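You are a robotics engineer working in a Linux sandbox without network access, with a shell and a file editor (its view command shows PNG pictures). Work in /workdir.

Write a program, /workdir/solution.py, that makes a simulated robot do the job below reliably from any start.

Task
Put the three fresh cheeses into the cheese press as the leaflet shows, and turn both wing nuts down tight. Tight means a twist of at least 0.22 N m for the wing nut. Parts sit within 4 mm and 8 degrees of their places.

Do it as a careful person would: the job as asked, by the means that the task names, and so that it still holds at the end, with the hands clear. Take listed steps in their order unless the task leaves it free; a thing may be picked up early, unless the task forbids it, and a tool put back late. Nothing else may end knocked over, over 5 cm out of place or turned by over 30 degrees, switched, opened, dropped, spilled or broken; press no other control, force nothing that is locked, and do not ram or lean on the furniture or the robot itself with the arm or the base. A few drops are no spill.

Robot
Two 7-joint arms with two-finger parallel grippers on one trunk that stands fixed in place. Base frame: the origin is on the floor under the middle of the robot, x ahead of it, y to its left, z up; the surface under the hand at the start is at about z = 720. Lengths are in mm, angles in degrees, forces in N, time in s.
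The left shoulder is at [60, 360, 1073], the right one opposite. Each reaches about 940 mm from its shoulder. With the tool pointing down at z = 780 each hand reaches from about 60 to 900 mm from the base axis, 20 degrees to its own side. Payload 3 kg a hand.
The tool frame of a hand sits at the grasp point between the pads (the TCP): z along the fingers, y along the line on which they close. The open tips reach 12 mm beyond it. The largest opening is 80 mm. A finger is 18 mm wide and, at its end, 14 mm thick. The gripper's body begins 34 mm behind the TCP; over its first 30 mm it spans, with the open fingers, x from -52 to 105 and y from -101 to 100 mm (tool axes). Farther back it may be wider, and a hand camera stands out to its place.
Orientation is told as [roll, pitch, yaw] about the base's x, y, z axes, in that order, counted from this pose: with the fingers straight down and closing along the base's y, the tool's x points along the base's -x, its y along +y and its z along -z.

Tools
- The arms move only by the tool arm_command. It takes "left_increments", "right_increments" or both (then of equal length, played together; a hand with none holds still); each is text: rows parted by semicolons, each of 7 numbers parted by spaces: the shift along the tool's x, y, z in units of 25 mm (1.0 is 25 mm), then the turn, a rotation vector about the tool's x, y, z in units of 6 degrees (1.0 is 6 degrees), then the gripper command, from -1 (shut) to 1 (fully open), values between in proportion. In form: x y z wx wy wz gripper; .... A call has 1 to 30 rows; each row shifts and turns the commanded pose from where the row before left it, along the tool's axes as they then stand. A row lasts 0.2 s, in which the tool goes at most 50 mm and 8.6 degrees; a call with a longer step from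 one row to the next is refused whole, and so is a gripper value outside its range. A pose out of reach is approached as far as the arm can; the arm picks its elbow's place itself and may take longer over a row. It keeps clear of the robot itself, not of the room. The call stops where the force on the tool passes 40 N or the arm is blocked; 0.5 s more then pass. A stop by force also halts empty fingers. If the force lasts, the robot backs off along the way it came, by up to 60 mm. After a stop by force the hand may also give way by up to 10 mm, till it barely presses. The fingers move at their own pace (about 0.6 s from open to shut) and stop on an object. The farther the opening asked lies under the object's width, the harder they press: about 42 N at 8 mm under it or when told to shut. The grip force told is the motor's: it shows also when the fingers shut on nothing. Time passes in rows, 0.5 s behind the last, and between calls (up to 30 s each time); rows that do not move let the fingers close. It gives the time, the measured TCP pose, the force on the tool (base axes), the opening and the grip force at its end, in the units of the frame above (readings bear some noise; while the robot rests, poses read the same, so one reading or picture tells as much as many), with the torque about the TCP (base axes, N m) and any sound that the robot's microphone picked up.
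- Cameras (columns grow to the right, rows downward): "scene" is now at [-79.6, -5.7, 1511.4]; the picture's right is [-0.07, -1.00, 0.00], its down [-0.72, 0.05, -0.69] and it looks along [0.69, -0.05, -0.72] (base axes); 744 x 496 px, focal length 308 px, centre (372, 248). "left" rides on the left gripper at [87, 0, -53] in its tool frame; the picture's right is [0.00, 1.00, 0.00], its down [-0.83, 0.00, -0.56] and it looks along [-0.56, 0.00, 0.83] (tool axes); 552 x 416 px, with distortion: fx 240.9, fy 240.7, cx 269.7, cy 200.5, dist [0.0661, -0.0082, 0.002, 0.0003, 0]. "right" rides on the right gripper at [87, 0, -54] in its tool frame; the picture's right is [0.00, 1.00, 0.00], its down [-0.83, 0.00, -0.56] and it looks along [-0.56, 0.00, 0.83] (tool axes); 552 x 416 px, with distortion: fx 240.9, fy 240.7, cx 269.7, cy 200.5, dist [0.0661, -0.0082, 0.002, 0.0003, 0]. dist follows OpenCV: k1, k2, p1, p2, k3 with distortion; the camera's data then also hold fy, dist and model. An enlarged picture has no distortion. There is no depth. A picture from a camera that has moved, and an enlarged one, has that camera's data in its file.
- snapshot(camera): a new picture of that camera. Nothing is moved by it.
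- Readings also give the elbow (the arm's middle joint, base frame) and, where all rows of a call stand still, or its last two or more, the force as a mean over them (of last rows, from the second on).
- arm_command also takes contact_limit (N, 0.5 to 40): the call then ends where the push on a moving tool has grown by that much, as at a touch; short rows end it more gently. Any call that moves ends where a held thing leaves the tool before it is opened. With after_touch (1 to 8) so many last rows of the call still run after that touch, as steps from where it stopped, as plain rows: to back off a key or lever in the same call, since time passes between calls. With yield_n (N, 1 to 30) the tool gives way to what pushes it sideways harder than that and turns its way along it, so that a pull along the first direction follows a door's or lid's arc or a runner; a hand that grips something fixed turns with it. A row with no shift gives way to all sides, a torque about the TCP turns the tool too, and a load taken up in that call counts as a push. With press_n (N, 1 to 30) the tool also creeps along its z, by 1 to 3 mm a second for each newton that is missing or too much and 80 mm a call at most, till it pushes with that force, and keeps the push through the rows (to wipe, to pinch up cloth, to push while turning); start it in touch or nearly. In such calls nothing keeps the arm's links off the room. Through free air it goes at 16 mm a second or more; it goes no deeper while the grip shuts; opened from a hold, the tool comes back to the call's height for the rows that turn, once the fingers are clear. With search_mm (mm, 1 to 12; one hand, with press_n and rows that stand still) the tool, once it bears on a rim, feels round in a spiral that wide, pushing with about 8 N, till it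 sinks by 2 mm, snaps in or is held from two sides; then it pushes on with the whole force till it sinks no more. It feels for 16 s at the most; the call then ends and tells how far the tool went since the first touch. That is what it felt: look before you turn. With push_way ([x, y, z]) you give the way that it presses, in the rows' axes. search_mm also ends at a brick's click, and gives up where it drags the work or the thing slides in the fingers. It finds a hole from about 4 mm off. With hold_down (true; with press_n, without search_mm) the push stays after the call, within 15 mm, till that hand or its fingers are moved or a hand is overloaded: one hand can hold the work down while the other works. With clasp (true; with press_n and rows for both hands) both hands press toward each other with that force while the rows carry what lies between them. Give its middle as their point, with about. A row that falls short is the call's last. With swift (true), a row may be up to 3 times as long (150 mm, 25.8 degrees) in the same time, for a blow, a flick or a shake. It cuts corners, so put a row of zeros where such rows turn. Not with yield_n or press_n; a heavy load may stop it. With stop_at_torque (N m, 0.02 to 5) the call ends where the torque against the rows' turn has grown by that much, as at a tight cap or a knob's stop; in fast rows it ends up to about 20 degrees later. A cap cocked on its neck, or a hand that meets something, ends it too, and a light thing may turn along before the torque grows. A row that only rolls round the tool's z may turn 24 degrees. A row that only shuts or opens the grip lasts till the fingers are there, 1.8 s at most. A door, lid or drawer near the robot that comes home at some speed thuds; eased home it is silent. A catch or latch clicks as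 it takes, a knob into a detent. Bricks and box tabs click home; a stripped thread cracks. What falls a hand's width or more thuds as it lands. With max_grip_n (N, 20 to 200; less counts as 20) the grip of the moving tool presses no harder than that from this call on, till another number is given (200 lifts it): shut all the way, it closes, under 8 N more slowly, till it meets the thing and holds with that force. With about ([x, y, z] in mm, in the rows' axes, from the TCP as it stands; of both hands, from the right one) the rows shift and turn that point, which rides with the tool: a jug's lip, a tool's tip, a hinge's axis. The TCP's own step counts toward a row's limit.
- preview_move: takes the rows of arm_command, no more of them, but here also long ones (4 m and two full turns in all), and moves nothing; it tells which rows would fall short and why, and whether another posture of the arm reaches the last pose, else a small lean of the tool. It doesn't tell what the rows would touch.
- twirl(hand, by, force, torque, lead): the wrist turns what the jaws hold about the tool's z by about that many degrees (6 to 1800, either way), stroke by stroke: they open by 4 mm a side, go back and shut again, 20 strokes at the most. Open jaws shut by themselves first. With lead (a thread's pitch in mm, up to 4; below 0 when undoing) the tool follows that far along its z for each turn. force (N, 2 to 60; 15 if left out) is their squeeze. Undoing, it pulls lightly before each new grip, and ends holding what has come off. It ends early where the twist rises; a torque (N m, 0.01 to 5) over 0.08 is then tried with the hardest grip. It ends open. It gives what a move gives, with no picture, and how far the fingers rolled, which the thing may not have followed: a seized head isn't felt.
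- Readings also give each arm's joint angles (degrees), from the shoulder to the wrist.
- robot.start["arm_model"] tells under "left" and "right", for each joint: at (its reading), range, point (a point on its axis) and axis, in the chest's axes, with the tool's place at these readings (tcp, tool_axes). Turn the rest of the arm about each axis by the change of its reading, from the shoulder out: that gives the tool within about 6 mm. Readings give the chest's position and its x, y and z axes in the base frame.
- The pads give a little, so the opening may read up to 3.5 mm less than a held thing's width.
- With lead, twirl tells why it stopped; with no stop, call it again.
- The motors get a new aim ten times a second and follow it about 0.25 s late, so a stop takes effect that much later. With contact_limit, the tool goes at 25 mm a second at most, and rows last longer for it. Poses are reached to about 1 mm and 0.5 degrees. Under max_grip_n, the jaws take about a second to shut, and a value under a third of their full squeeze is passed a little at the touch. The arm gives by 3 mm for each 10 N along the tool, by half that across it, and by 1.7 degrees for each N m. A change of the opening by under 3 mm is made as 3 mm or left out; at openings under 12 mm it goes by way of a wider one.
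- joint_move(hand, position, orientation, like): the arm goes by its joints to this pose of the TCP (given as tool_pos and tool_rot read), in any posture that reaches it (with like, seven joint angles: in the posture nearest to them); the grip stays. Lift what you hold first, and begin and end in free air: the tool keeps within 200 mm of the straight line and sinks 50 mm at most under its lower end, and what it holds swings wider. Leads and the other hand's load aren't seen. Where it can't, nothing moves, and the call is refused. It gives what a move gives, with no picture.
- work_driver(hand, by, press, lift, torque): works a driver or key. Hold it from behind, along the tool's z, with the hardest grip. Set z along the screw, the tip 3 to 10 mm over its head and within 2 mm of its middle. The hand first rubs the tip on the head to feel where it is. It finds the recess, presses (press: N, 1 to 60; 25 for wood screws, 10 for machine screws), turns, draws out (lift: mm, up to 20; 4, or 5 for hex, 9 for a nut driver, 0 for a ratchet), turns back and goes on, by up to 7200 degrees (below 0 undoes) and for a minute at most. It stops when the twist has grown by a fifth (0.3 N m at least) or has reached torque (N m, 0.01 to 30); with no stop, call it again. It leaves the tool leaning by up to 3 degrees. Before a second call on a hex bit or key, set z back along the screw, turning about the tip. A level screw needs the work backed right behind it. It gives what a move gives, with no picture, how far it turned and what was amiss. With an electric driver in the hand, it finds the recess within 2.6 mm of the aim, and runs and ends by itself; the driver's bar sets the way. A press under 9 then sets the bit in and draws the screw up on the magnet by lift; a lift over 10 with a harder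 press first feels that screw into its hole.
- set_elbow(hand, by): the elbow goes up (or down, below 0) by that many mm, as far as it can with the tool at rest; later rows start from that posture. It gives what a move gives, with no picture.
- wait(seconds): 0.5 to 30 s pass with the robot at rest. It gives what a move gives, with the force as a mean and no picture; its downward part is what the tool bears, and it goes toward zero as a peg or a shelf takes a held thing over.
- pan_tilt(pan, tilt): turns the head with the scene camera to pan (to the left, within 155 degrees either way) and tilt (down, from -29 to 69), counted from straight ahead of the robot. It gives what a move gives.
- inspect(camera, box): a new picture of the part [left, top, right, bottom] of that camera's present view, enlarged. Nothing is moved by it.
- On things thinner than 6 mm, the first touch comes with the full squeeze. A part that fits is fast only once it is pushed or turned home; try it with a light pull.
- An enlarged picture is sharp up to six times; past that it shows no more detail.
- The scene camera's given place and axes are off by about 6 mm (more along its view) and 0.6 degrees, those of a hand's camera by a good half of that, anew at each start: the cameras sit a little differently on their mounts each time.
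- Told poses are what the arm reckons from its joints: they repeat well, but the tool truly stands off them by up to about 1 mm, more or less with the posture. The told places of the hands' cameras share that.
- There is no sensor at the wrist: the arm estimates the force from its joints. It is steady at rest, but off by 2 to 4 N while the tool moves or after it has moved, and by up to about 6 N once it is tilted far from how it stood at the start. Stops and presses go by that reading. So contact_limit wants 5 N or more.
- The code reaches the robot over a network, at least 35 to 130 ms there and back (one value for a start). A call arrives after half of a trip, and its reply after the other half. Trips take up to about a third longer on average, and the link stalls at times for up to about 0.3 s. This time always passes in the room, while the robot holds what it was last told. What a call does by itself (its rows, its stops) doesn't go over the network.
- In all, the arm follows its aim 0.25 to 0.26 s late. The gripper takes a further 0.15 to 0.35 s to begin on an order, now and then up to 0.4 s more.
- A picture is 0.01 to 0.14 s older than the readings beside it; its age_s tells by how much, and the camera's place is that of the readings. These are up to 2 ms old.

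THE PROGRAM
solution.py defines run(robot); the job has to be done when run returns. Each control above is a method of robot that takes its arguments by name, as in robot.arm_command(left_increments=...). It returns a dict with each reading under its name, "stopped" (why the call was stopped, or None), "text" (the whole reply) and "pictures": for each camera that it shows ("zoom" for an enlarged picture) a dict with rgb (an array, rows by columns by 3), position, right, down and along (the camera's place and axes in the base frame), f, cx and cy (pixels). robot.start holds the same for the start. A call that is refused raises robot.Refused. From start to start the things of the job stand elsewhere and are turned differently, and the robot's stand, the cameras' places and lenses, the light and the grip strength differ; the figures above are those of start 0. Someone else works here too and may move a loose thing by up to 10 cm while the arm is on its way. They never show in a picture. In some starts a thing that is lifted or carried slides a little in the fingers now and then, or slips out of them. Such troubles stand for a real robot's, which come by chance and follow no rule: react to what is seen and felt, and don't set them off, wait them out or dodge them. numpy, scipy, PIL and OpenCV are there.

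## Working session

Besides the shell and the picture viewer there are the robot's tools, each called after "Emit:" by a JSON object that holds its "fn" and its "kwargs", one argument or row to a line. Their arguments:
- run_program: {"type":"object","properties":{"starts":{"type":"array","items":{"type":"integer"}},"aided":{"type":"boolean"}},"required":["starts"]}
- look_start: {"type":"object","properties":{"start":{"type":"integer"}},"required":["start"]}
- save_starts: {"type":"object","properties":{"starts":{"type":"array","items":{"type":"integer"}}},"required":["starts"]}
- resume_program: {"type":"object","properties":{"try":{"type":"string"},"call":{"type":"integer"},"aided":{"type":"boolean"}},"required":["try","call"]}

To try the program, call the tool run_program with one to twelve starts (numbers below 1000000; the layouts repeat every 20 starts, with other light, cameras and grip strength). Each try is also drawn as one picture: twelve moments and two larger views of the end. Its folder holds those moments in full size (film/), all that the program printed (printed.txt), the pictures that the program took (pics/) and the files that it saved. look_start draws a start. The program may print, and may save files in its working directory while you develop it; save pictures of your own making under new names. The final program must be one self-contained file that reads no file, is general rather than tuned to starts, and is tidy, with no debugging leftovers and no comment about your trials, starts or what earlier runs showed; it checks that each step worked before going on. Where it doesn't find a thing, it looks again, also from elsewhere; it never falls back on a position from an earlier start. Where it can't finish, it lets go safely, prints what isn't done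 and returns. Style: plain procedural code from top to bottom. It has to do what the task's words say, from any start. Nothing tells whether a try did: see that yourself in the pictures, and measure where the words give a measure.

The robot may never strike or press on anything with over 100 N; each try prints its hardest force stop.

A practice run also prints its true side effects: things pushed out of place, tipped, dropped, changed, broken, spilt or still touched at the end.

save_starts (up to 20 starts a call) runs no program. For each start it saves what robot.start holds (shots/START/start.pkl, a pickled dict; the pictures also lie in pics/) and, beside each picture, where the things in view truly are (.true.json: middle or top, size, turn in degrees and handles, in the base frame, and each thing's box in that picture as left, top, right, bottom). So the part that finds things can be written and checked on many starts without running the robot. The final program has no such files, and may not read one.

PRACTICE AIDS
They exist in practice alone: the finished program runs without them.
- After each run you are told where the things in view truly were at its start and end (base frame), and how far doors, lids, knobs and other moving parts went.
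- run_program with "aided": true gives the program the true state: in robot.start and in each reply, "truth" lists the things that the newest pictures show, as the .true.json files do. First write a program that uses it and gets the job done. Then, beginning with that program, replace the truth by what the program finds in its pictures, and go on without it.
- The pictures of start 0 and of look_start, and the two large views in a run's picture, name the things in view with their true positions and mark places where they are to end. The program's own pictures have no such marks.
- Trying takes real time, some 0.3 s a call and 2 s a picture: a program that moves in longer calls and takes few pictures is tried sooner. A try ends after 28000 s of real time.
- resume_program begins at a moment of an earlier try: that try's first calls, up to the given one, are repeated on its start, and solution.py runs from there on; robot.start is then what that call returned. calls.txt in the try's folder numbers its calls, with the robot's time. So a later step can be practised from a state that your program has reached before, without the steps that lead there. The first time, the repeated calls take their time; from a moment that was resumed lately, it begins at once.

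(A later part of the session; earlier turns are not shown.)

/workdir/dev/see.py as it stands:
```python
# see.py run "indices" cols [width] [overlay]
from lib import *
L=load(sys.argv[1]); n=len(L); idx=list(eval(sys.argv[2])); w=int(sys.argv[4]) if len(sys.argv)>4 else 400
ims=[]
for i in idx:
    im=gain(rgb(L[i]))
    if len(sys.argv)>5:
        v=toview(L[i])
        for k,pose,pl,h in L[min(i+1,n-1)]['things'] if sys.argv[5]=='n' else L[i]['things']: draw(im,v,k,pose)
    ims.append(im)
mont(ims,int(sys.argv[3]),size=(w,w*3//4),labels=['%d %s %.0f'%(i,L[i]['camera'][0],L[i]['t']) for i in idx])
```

```bash
cd /workdir/dev; awk '$1>520 && $1<860' ../runs/044_start80/notes.txt | grep -v "SAVE\|real \|joint_move\|POSTURE" | cut -c1-175
```

```text
 525.3 examine follower #85 0.82 d [1.9 0.6 2.1] [-0.2 -0.6  0. ] ERR [-0.7  0.2 -0.3] tilt 0.0/0
 526.8 examine follower #86 0.72 d [ 0.2 -0.5  0.1] [ 0.  -0.1  0. ] ERR [-0.5 -0.3 -0.2] tilt 0.0/0
 536.0 grip 22.9 28.2
 537.6 fit_load #87 0.70 d [-0.3  0.1  0.1] [ 0.  0. -0.] ERR [-0.1 -0.2 -0.3] tilt 0.0/0
 547.9 fit_load #88 0.13 d [0. 0. 0.] [ 0. -0. -0.] ERR [ 13.7 -16.    1.3] tilt 0.1/74
 547.9 PRINT put the middle follower in: the follower has shifted in the fingers
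 556.2 fit_load #89 0.13 d [0. 0. 0.] [ 0.  0. -0.] ERR [  9.9 -19.6   1.1] tilt 0.0/77
 556.2 line_up sw -10,-6 roll 4
 572.7 choose ->('mould', 0) right follower at [662. 155. 730.] lean 0 hold [ 0.  0. 35.] 12 w 24 sw 12,-3 roll -10 cpu 69
 581.3 examine follower #90 0.63 d [-12.7  25.   27.6] [  77.8 -128.8   96.7] ERR [-0.9 -0.  -0.1] tilt 114.5/114
 581.3 choose follower->('mould', 0) none cpu 69
 595.2 examine follower #91 0.66 d [ 0.8 -0.6  0.2] [-0.6 -0.1 -0.6] ERR [-0.2 -0.8  0.3] tilt 113.9/114
 595.2 choose follower->('mould', 0) none cpu 70
 595.2 choose follower->('board', 0) none cpu 70
 607.3 choose ->('board', 90) right follower at [650. 179. 758.] lean 114 hold [0. 0. 5.] 115 w 52.0 sw 4,-11 roll 27 cpu 72
 614.6 examine follower #93 0.64 d [-0.1  0.2  0.3] [0.6 0.1 0.5] ERR [-0.2 -0.5  0.4] tilt 114.6/114
 616.2 examine follower #94 0.70 d [ 0.1 -0.6 -0.3] [-0.  -0.   0.1] ERR [-0.  -1.1  0.1] tilt 114.5/114
 625.1 grip 50.7 27.8
 626.7 fit_load #95 0.82 d [-0.1  0.4  0.2] [ 0.  -0.1  0.2] ERR [ 0.6 -0.7  0.6] tilt 114.5/114
 633.5 fit_load #96 0.73 d [ 0.4 -0.2 -0. ] [ 0.   0.1 -0.2] ERR [-0.6 -0.5 -0.3] tilt 119.6/119
 633.5 line_up sw -10,-11 roll -46
 646.7 examine follower #97 0.66 d [ 2.1 -0.1 -1.9] [-2.4  4.8 -0.5] ERR [-0.5  0.   0.3] tilt 114.6/114
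 646.7 choose follower->('mould', 0) none cpu 74
 646.7 choose follower->('board', 0) none cpu 75
 657.7 choose ->('board', 90) left follower at [677. -79. 758.] lean 115 hold [ 0.  0. 28.] 90 w 24 sw 13,-21 roll -68 cpu 77
 666.0 examine follower #99 0.68 d [-1.2 -0.4 -0.5] [-0.2  0.6 -0.4] ERR [-1.8 -0.3 -0.1] tilt 114.0/114
 667.5 examine follower #100 0.66 d [-0.1 -0.1 -0. ] [ 0.  -0.1  0.1] ERR [-1.9 -0.4 -0.1] tilt 114.1/114
 672.8   STOP arm_command stopped in row 8 (left hand): the force on the tool changed by as much as was asked; the commanded pose now li
 674.4 PRINT put the middle follower in: the fingers meet something on their way to the follower
 689.2 find_again follower missing []
 689.2 choose []->('mould', 0) none cpu 78
 697.1 examine follower #102 0.58 d [-1.   0.7  1.7] [ 0.1 -0.8  0.7] ERR [-0.9  0.6  1.6] tilt 115.1/114
 697.1 choose follower->('mould', 0) none cpu 79
 697.1 choose follower->('board', 0) none cpu 79
 704.6 choose ->('board', 90) left follower at [677. -79. 759.] lean 115 hold [ 0.  0. 28.] 90 w 24 sw 9,-24 roll -68 cpu 81
 713.6 examine follower #104 0.68 d [-1.2 -1.3 -2.3] [-0.2  1.1 -0.8] ERR [-2.3 -0.6 -0.4] tilt 114.0/114
 715.2 examine follower #105 0.66 d [0.3 0.1 0.4] [ 0.1 -0.2  0.1] ERR [-1.9 -0.4 -0. ] tilt 114.2/114
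 720.9   STOP arm_command stopped in row 9 (left hand): the force on the tool changed by as much as was asked; the commanded pose now li
 722.7 PRINT put the middle follower in: the fingers meet something on their way to the follower
 750.6 find_bed_again d [-0.3 -0.4 -0. ] [-0.  -0.  -0.1] ERR [ -0.2   0.6 -56. ] tilt 0.0/0 beyond -9
 754.7 find_again follower missing []
 754.7 choose []->('mould', 0) none cpu 83
 762.9 examine follower #111 0.66 d [-0.2 -0.  -0.9] [ 0.1 -0.5  0.4] ERR [-0.4  0.6  0.3] tilt 114.8/114
 762.9 choose follower->('mould', 0) none cpu 84
 762.9 choose follower->('board', 0) none cpu 85
 762.9 choose ->('board', 90) right follower at [677. -79. 758.] lean 115 hold [0. 0. 5.] 115 w 52.0 sw -4,-2 roll -42 cpu 86
 768.8 examine follower #113 0.67 d [-0.4 -0.4  0.3] [ 0.1  0.1 -0.3] ERR [-0.9  0.3  0.5] tilt 114.7/114
 770.4 examine follower #114 0.74 d [ 0.4 -0.5 -0.6] [ 0.  -0.  -0.1] ERR [-0.6 -0.3 -0.1] tilt 114.7/114
 779.8 grip 50.7 27.8
 781.4 fit_load #115 0.76 d [-0.2 -0.5  0.6] [-0.1  0.2 -0. ] ERR [-0.9 -0.2 -0.1] tilt 114.4/114
 785.9   STOP arm_command stopped in row 12 (right hand): the held thing left the tool; the commanded pose is now the measured one
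 785.9   SLIP right follower rows 12 from [673. -83. 780.] at [671.  96. 772.] to [671.  95. 766.] F 28.2 
 789.4 PRINT put the middle follower in: the right hand does not get to its place
 795.6 fit_load #116 0.38 d [0. 0. 0.] [ 0. -0.  0.] ERR [ 14.1 -18.1   3. ] tilt 119.6/89
 795.6 line_up sw -0,-5 roll -69
 797.7   STOP arm_command stopped in row 5 (right hand): the force on the tool changed by as much as was asked; the commanded pose now l
 812.5 choose []->('mould', 0) none cpu 89
 821.1 examine follower #117 0.58 d [-36.6   7.3  -2.2] [  -7.3   32.8 -139.2] ERR [-0.9 -0.1  0.1] tilt 113.9/114
 821.1 choose follower->('mould', 0) none cpu 89
 821.1 choose follower->('board', 0) none cpu 90
 833.0 choose ->('board', 90) left follower at [640. -78. 758.] lean 114 hold [0. 0. 5.] 115 w 52.0 sw -0,-2 roll -46 cpu 93
 839.9 examine follower #119 0.71 d [-0.8 -0.5  0.6] [-0.2  0.1 -0. ] ERR [-1.7 -0.6  0.6] tilt 114.2/114
 841.4 examine follower #120 0.76 d [ 0.5 -0.  -0.7] [-0.  0. -0.] ERR [-1.1 -0.7 -0. ] tilt 114.2/114
 850.7 grip 50.7 27.9
 852.3 fit_load #121 0.85 d [0.2 0.3 0.1] [-0.   0.1  0.1] ERR [-0.8 -1.1  0.1] tilt 114.2/114
 859.6 fit_load #122 0.80 d [-1.1  0.3 -0. ] [ 0.1 -0.1 -0.1] ERR [ 0.  -0.3 -0.4] tilt 119.8/120
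 859.6 line_up sw -2,-4 roll 47
```

```bash
cd /workdir/dev; python3 see.py 044_start80 "[87,88,89,90,97,100,115,116]" 4 420; awk '$1>510 && $1<526' ../runs/044_start80/notes.txt | cut -c1-175;  awk '$2>535 && $2<560' ../runs/044_start80/calls.txt | tr '\n' ';'; awk '$1>860 && $1<1030' ../runs/044_start80/notes.txt | grep "choose ->\|PRINT\|SAVE" | cut -c1-175
```

```text
 512.8 fit_load #83 0.73 d [-0.1 -0.2  0.1] [-0.   0.1 -0. ] ERR [-1.6 -0.8 -0.2] tilt 0.1/0
 517.4 sits_right True ERR [-1.6 -0.4  0. ] tilt 0.0/0
 517.4 SAVE put_in_follower_0.0_360 call 360
 517.4 real 722
 517.4 choose ->('mould', 0) left follower at [828. 253. 728.] lean 1 hold [ 0.  0. 35.] 12 w 24 sw 0,-11 roll 55 cpu 63
 525.3 examine follower #85 0.82 d [1.9 0.6 2.1] [-0.2 -0.6  0. ] ERR [-0.7  0.2 -0.3] tilt 0.0/0
373 536.0 s wait;374 537.6 s arm_command;375 537.7 s inspect;376 537.9 s preview_move;377 546.1 s arm_command;378 547.9 s arm_command;379 548.0 s inspect;380 549.1 s preview_move;381 556.2 s arm_command;382 556.3 s inspect;383 558.4 s arm_command; 890.4 choose ->('board', 90) left follower at [676. -14. 758.] lean 114 hold [ 0.  0. 28.] 90 w 24 sw -12,-21 roll 46 cpu 99
 930.2 choose ->('mould', 0) right follower at [663.  93. 760.] lean 115 hold [ 0.  0. 28.] 55 w 24 sw -31,-51 roll 65 cpu 101
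 981.0 SAVE put_in_beam_641 call 641
 981.0 choose ->('bed', 0) right beam at [575. -86. 720.] lean 0 hold [ -0. -47.  14.] 0 w 32 sw 0,-0 roll 22 cpu 104
1021.9 SAVE start_nut_-128.0_676 call 676
1029.6 choose ->('board', 0) right nut at [ 673. -488.  729.] lean 78 hold [ 0. 11. 15.] 55 w 40 sw -23,-1 roll 58 cpu 111
```

View /workdir/a.png

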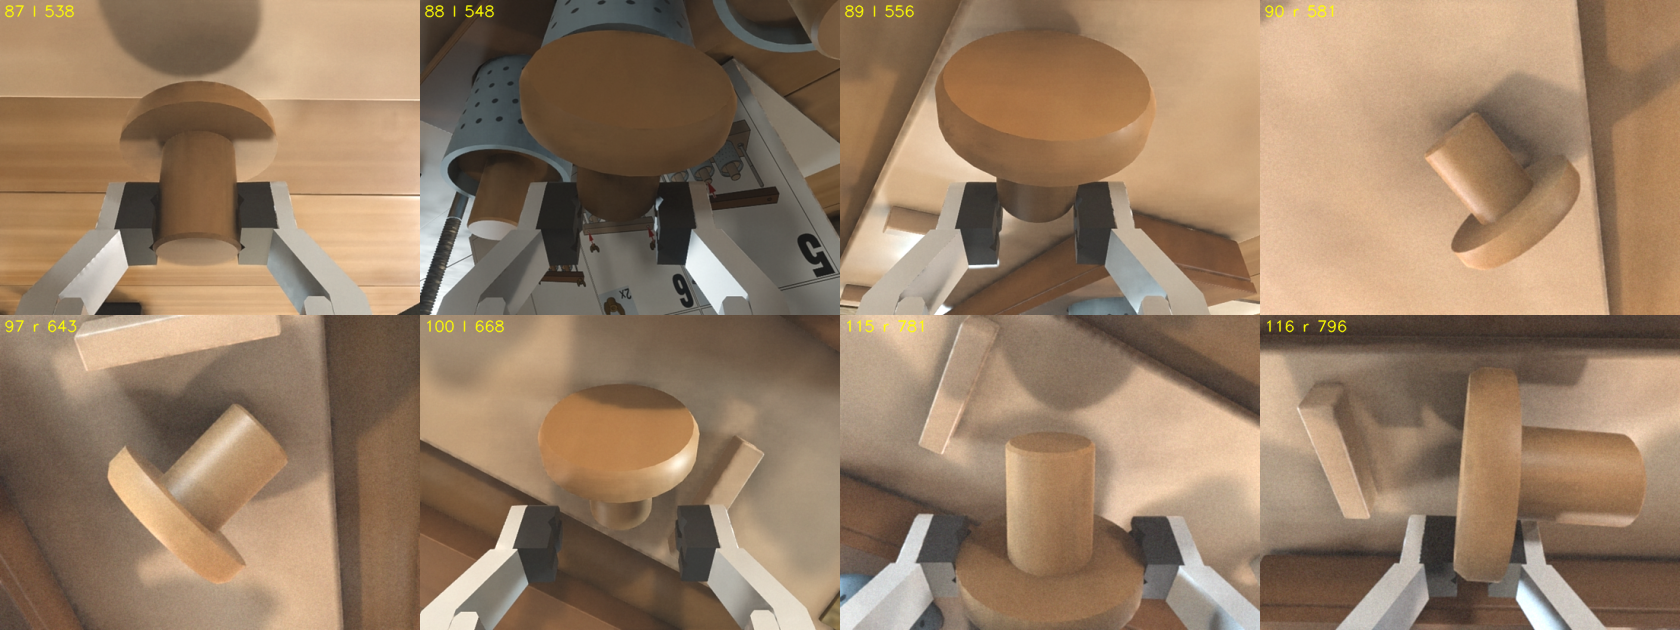

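```bash
cd /workdir; cat mk.sh; wc -l src/*; cat src/p1_geometry.py src/p2_shapes.py
```

```text
#!/bin/bash
# mk.sh [extra files]: builds solution.py from the parts plus the given extras
cd /workdir/src; cat p[0-9]*.py "$@" > ../solution.py; python3 -c "import ast;ast.parse(open('/workdir/solution.py').read())"
   78 src/dbg.py
   17 src/e_a.py
   16 src/e_b.py
   23 src/e_c.py
   23 src/e_data.py
   45 src/e_g.py
   32 src/e_m.py
   10 src/e_n.py
   47 src/e_t.py
   83 src/p1_geometry.py
  223 src/p2_shapes.py
  262 src/p3_motion.py
  275 src/p4_vision.py
  299 src/p5_find.py
  367 src/p6_handle.py
  129 src/p7_steps.py
  152 src/p8_nuts.py
   72 src/p9_main.py
 2153 total
"""Fills the cheese press as its leaflet shows and turns both wing nuts down tight.

Poses are 4 x 4 matrices in the base frame; lengths are in mm and angles in degrees.
Every thing is found by fitting the edges of its shape to the cameras' pictures.
"""
from functools import lru_cache, partial
from itertools import product
from types import SimpleNamespace

import cv2
import numpy as np
from numpy.linalg import inv, norm
from scipy.spatial.transform import Rotation

X, Y, Z = np.eye(3)
DOWN = np.diag([-1.0, 1.0, -1.0, 1.0])
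HANDS = ("left", "right")
SIDE = {"left": 1, "right": -1}
OTHER = {"left": "right", "right": "left"}

world = SimpleNamespace()


class Trouble(Exception):
    """A step did not work out."""


# ---------------------------------------------------------------- poses

def unit(vector):
    return vector / np.maximum(norm(vector, axis=-1, keepdims=True), 1e-9)


def shift(offset):
    pose = np.eye(4)
    pose[:3, 3] = offset
    return pose


def turn(vector):
    """The rotation about a vector by as many degrees as it is long."""
    pose = np.eye(4)
    pose[:3, :3] = cv2.Rodrigues(np.radians(vector))[0]
    return pose


def turn_about(point, vector):
    return shift(point) @ turn(vector) @ shift(-point)


def turn_of(pose):
    return Rotation.from_matrix(pose[:3, :3]).as_rotvec(degrees=True)


def turn_between(start, end):
    """The shortest rotation vector that takes one direction to another."""
    (a, b, c), (x, y, z) = start, end
    axis = np.array([b * z - c * y, c * x - a * z, a * y - b * x])
    sine = np.sqrt(axis @ axis)
    return axis * (np.degrees(np.arctan2(sine, start @ end)) / max(sine, 1e-9))


def apply(pose, points):
    return np.asarray(points, float) @ pose[:3, :3].T + pose[:3, 3]


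def heading(vector):
    return np.degrees(np.arctan2(vector[1], vector[0]))


def bearing(degrees):
    return turn(degrees * Z)[:3, 0]


def wrap(degrees, period=360):
    return (degrees + period / 2) % period - period / 2


def lean(pose):
    """How far the pose's z axis is off the upright."""
    return np.degrees(np.arctan2(np.hypot(pose[0, 2], pose[1, 2]), pose[2, 2]))


# ---------------------------------------------------------------- shapes
# A shape's origin is the middle of its foot. Its edges are rows of a point and a direction,
# as seen from an eye; its gap tells how far points lie outside it.

RECESSES = (-78.0, 0.0, 78.0)
RODS = (-128.0, 128.0)
RECESS_FLOOR, BED_TOP, BEAM_SEAT, NUT_SEAT, ROD_TOP = 26.0, 32.0, 112.0, 130.0, 144.0
MOULD_FLOOR = 4.0
SEAT = {"mould": RECESS_FLOOR, "cheese": 30.0, "follower": 70.0}
HEIGHT = {"mould": 62.0, "cheese": 40.0, "follower": 42.0, "beam": 18.0, "nut": 22.0,
          "bed": BED_TOP, "rods": ROD_TOP, "board": 10.0, "leaflet": 265.0}
RADIUS = {"mould": 43.0, "cheese": 33.0, "follower": 34.0, "beam": 150.0, "nut": 24.0,
          "bed": 185.0, "board": 440.0, "leaflet": 270.0}
GIRTH = {"mould": 30.0, "cheese": 25.5, "follower": 26.0, "nut": 9.5}
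WING = np.array([(8.6, 2.7), (17, 5), (21, 14), (19, 22), (12.2, 22), (7.2, 11)])
WING_HALF = 1.8
BOARD_BOXES = np.array([[-112, -425, -20, 112, 425, 10], [-100, -415, 0, -10, -161, 12],
                        [-100, -90, 0, -44, -80, 22], [-100, 80, 0, -44, 90, 22],
                        [52, -283, 0, 58, -277, 20], [52, -373, 0, 58, -367, 20]], float).reshape(-1, 2, 3)
FINGER_EDGES = np.array([
    [8.95, 9.45, 9.5, 9.16, 9.45, -5.55], [8.74, 14.51, 8.88, 9.15, 14.43, -6.0],
    [8.71, 8.03, -6.19, -9.17, 8.05, -6.17], [9.44, 7.86, -6.24, 10.22, 17.63, -22.44],
    [-8.92, 7.95, -6.03, -9.52, 16.2, -21.02], [9.19, 15.61, -6.04, 10.58, 24.0, -20.81],
    [8.54, 2.01, 9.62, 8.68, 12.5, 9.78], [8.74, 1.0, -5.55, 8.73, 7.0, -5.57],
    [-9.01, 2.01, -5.49, -9.07, 7.0, -5.6]]).reshape(-1, 2, 3)
FINGER_BOXES = np.array([[-6, 0, 9, 6, 14, 12], [-9, 0, -6, 9, 14, 9], [-10, 4, -14, 10, 20, -6],
                         [-11, 10, -34, 11, 27, -14]], float).reshape(-1, 2, 3)
BODY_BOXES = np.array([[-19, -101, -110, 19, 101, -34], [-52, -17, -81, -19, 17, -44],
                       [75, -15, -83, 109, 15, -50], [19, -8, -100, 80, 8, -68],
                       [-42, -42, -260, 42, 42, -110]], float).reshape(-1, 2, 3)
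FOREARM_BOXES = np.array([[-48, 0, -50, 53, 130, 50], [-160, 0, -50, -48, 103, 50]], float).reshape(-1, 2, 3)


def ring(radius, z, y=0.0, spacing=3.5):
    angle = np.linspace(0, 2 * np.pi, max(12, int(2 * np.pi * radius / spacing)), endpoint=False)
    cos, sin, zero = np.cos(angle), np.sin(angle), 0 * angle
    return np.c_[radius * cos, y + radius * sin, z + zero, -sin, cos, zero]


def line(start, end, spacing=3.5):
    start, along = np.array(start, float), np.subtract(end, start)
    count = max(2, int(norm(along) / spacing))
    share = (np.arange(count)[:, None] + 0.8) / (count + 0.6)
    return np.c_[start + share * along, np.tile(unit(along), (count, 1))]


def flanks(eye, radius, low, high, y=0.0, spacing=3.5):
    """The two outlines of an upright cylinder."""
    sight = eye[:2] - (0, y)
    half = np.arccos(min(1.0, radius / max(norm(sight), 1e-6)))
    feet = [(radius * np.cos(a), y + radius * np.sin(a))
            for a in np.arctan2(sight[1], sight[0]) + np.array([half, -half])]
    return np.vstack([line((*foot, low), (*foot, high), spacing) for foot in feet])


def outline(corners, spacing):
    return np.vstack([line(a, b, spacing) for a, b in zip(corners, np.roll(corners, -1, axis=0))])


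def block_edges(half_x, half_y, height, long_spacing, short_spacing):
    corners = np.array([(1, 1, 0), (-1, 1, 0), (-1, -1, 0), (1, -1, 0)]) * (half_x, half_y, 0)
    edges = [line(corners[i - 1] + z * Z, corners[i] + z * Z, short_spacing if i % 2 else long_spacing)
             for i in range(4) for z in (0, height)]
    return np.vstack(edges + [line(corner, corner + height * Z) for corner in corners])


@lru_cache(maxsize=None)
def fixed_edges(kind):
    if kind == "mould":
        edges = [ring(30, 62), ring(26.6, 62), ring(26.6, MOULD_FLOOR), ring(30, 3)]
    elif kind == "cheese":
        edges = [ring(22.5, 40), ring(25.5, 36), ring(25.5, 4), ring(22.5, 0)]
    elif kind == "follower":
        edges = [ring(26, 10), ring(26, 3), ring(12, 10), ring(12, 41, spacing=2), ring(11, 42)]
    elif kind == "beam":
        edges = [block_edges(16, 148, 18, 10, 2.5)] + [ring(4.9, z, y, 1.1) for y in RODS for z in (0, 18)]
    elif kind == "rods":
        edges = [ring(radius, z, y, 0.8) for y in RODS for radius, z in ((2.9, ROD_TOP), (4, ROD_TOP - 1.3))]
    elif kind == "bed":
        edges = [block_edges(48, 148, BED_TOP, 4, 4)] + [ring(31, BED_TOP, y) for y in RECESSES]
    elif kind == "nut":
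        edges = [ring(radius, z, spacing=2) for radius in (9, 4.3) for z in (0, 11)]
        edges += [outline([(side * x, face * WING_HALF, z) for x, z in WING], 2)
                  for side in (1, -1) for face in (1, -1)]
    elif kind == "board":
        edges = [outline([(112, 425, 10), (-112, 425, 10), (-112, -425, 10), (112, -425, 10)], 8)]
    else:
        foot, up = np.array([-96.0, 0, 0]), np.array([138.0, 0, 265]) / 300
        edges = [line(foot + h * up - 200 * Y, foot + h * up + 200 * Y, 10) for h in (0, 10, 141, 273, 300)]
        edges += [line(foot + y * Y, foot + y * Y + 273 * up, 10) for y in (-210, -100, 0, 100, 210)]
    return np.vstack(edges)


def shape_edges(kind, eye):
    edges = [fixed_edges(kind)]
    if kind == "mould":
        edges += [flanks(eye, 30, 3, 62)]
    elif kind == "cheese":
        edges += [flanks(eye, 25.5, 4, 36)]
    elif kind == "follower":
        edges += [flanks(eye, 12, 10, 41, spacing=2.5), flanks(eye, 26, 3, 10)]
    elif kind == "nut":
        edges += [flanks(eye, 9, 0, 11, spacing=1.5)]
    elif kind == "bed":
        edges += [flanks(eye, 4, BED_TOP + 10, ROD_TOP - 2, y) for y in RODS]
    elif kind == "rods":
        edges += [flanks(eye, 4, ROD_TOP - 40, ROD_TOP - 1.3, y, 2) for y in RODS]
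    return np.vstack(edges)


def box_gap(points, low, high):
    x, y, z = (np.maximum(low[i] - points[..., i], points[..., i] - high[i]) for i in range(3))
    outside = np.sqrt(np.maximum(x, 0) ** 2 + np.maximum(y, 0) ** 2 + np.maximum(z, 0) ** 2)
    return outside + np.minimum(np.maximum(np.maximum(x, y), z), 0)


def round_gap(points, heights, radii, y=0.0):
    z = points[..., 2]
    out = np.hypot(points[..., 0], points[..., 1] - y) - np.interp(z, heights, radii)
    up = np.maximum(heights[0] - z, z - heights[-1])
    return np.hypot(np.maximum(out, 0), np.maximum(up, 0)) + np.minimum(np.maximum(out, up), 0)


def shape_gap(kind, points):
    if kind == "mould":
        return np.maximum(round_gap(points, (0, 3, 62), (28, 30, 30)),
                          -round_gap(points, (MOULD_FLOOR, 99), (26.6, 26.6)))
    if kind == "cheese":
        return round_gap(points, (0, 4, 36, 40), (22.5, 25.5, 25.5, 22.5))
    if kind == "follower":
        return np.minimum(round_gap(points, (0, 3, 10), (24, 26, 26)),
                          round_gap(points, (5, 41, 42), (12, 12, 11)))
    if kind == "board":
        return np.min([box_gap(points, *box) for box in BOARD_BOXES], axis=0)
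    half = np.abs(points * (1, 1, 0)) + points * Z
    if kind == "beam":
        return np.maximum(box_gap(half, (-16, -148, 0), (16, 148, 18)),
                          -round_gap(half, (-9, 27), (4.9, 4.9), RODS[1]))
    if kind == "bed":
        gap = box_gap(half, (-48, -148, 0), (48, 148, BED_TOP))
        for y in RECESSES[1:]:
            gap = np.maximum(gap, -round_gap(half, (RECESS_FLOOR, 60), (31, 31), y))
        return np.minimum(gap, shape_gap("rods", points))
    if kind == "rods":
        return round_gap(half, (0, ROD_TOP - 1.3, ROD_TOP), (4, 4, 2.9), RODS[1])
    if kind == "nut":
        sides = unit(np.roll(WING, -1, axis=0) - WING) @ [[0, -1], [1, 0]]
        wing = (half[..., ::2] @ sides.T - (sides * WING).sum(1)).max(-1)
        hub = np.maximum(round_gap(half, (0, 11), (9, 9)), -round_gap(half, (-9, 20), (4.3, 4.3)))
        return np.minimum(hub, np.maximum(wing, half[..., 1] - WING_HALF))
    face = (points - (-96, 0, 0)) @ unit(np.array([-265.0, 0, 138]))
    return np.maximum(face, box_gap(points, (-96, -210, 0), (96, 210, 265)))


@lru_cache(maxsize=None)
def inner_points(kind):
    """Points spread through the inside of a shape."""
    edges = fixed_edges(kind)[:, :3]
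    points = np.random.default_rng(0).uniform(edges.min(0), edges.max(0), (8000, 3))
    if kind == "nut":
        points[::2, 1] /= 9
    return points[shape_gap(kind, points) < -0.7][:150]


def finger_boxes(width):
    boxes = FINGER_BOXES + (0, width / 2, 0)
    return np.concatenate([boxes, np.sort(boxes * (1, -1, 1), axis=1)])


def finger_edges(width):
    return np.vstack([line(*(ends + width / 2 * Y) * (1, side, 1), 1.5)
                      for ends in FINGER_EDGES for side in (1, -1)])


def box_skin(boxes, spacing):
    """Points that cover the faces of boxes."""
    skins = []
    for low, high in boxes:
        ticks = [np.linspace(a, b, int(np.ceil((b - a) / spacing)) + 1) for a, b in zip(low, high)]
        grid = np.stack(np.meshgrid(*ticks), axis=-1).reshape(-1, 3)
        skins.append(grid[(np.isclose(grid, low) | np.isclose(grid, high)).any(1)])
    return np.vstack(skins)


@lru_cache(maxsize=None)
def hand_skin(width):
    """Points on the fingers, and points on the rest of the hand."""
    fingers = finger_boxes(width)
    tips = fingers[:, 0, 2] >= -6
    return (np.vstack([box_skin(fingers[tips], 4), box_skin(fingers[~tips], 9)]),
            np.vstack([box_skin(BODY_BOXES[:-1], 10), box_skin(BODY_BOXES[-1:], 25)]))


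FOREARM_SKIN = box_skin(FOREARM_BOXES, 20)


def make_thing(kind, pose):
    return SimpleNamespace(kind=kind, pose=pose, placed=False, hand=None, grasp=None)


def middle(kind, pose):
    return apply(pose, HEIGHT[kind] / 2 * Z)


def gap_to(thing, points):
    return shape_gap(thing.kind, apply(inv(thing.pose), points))


def things_of(kind, placed=None):
    return [thing for thing in world.things if thing.kind == kind and placed in (None, thing.placed)]


def the(kind):
    return things_of(kind)[0]


def lose(thing, why):
    """Forgets where a thing is, so that it is looked for anew."""
    world.things = [other for other in world.things if other is not thing]
    world.lost_at = middle(thing.kind, thing.pose)
    raise Trouble(why)
```

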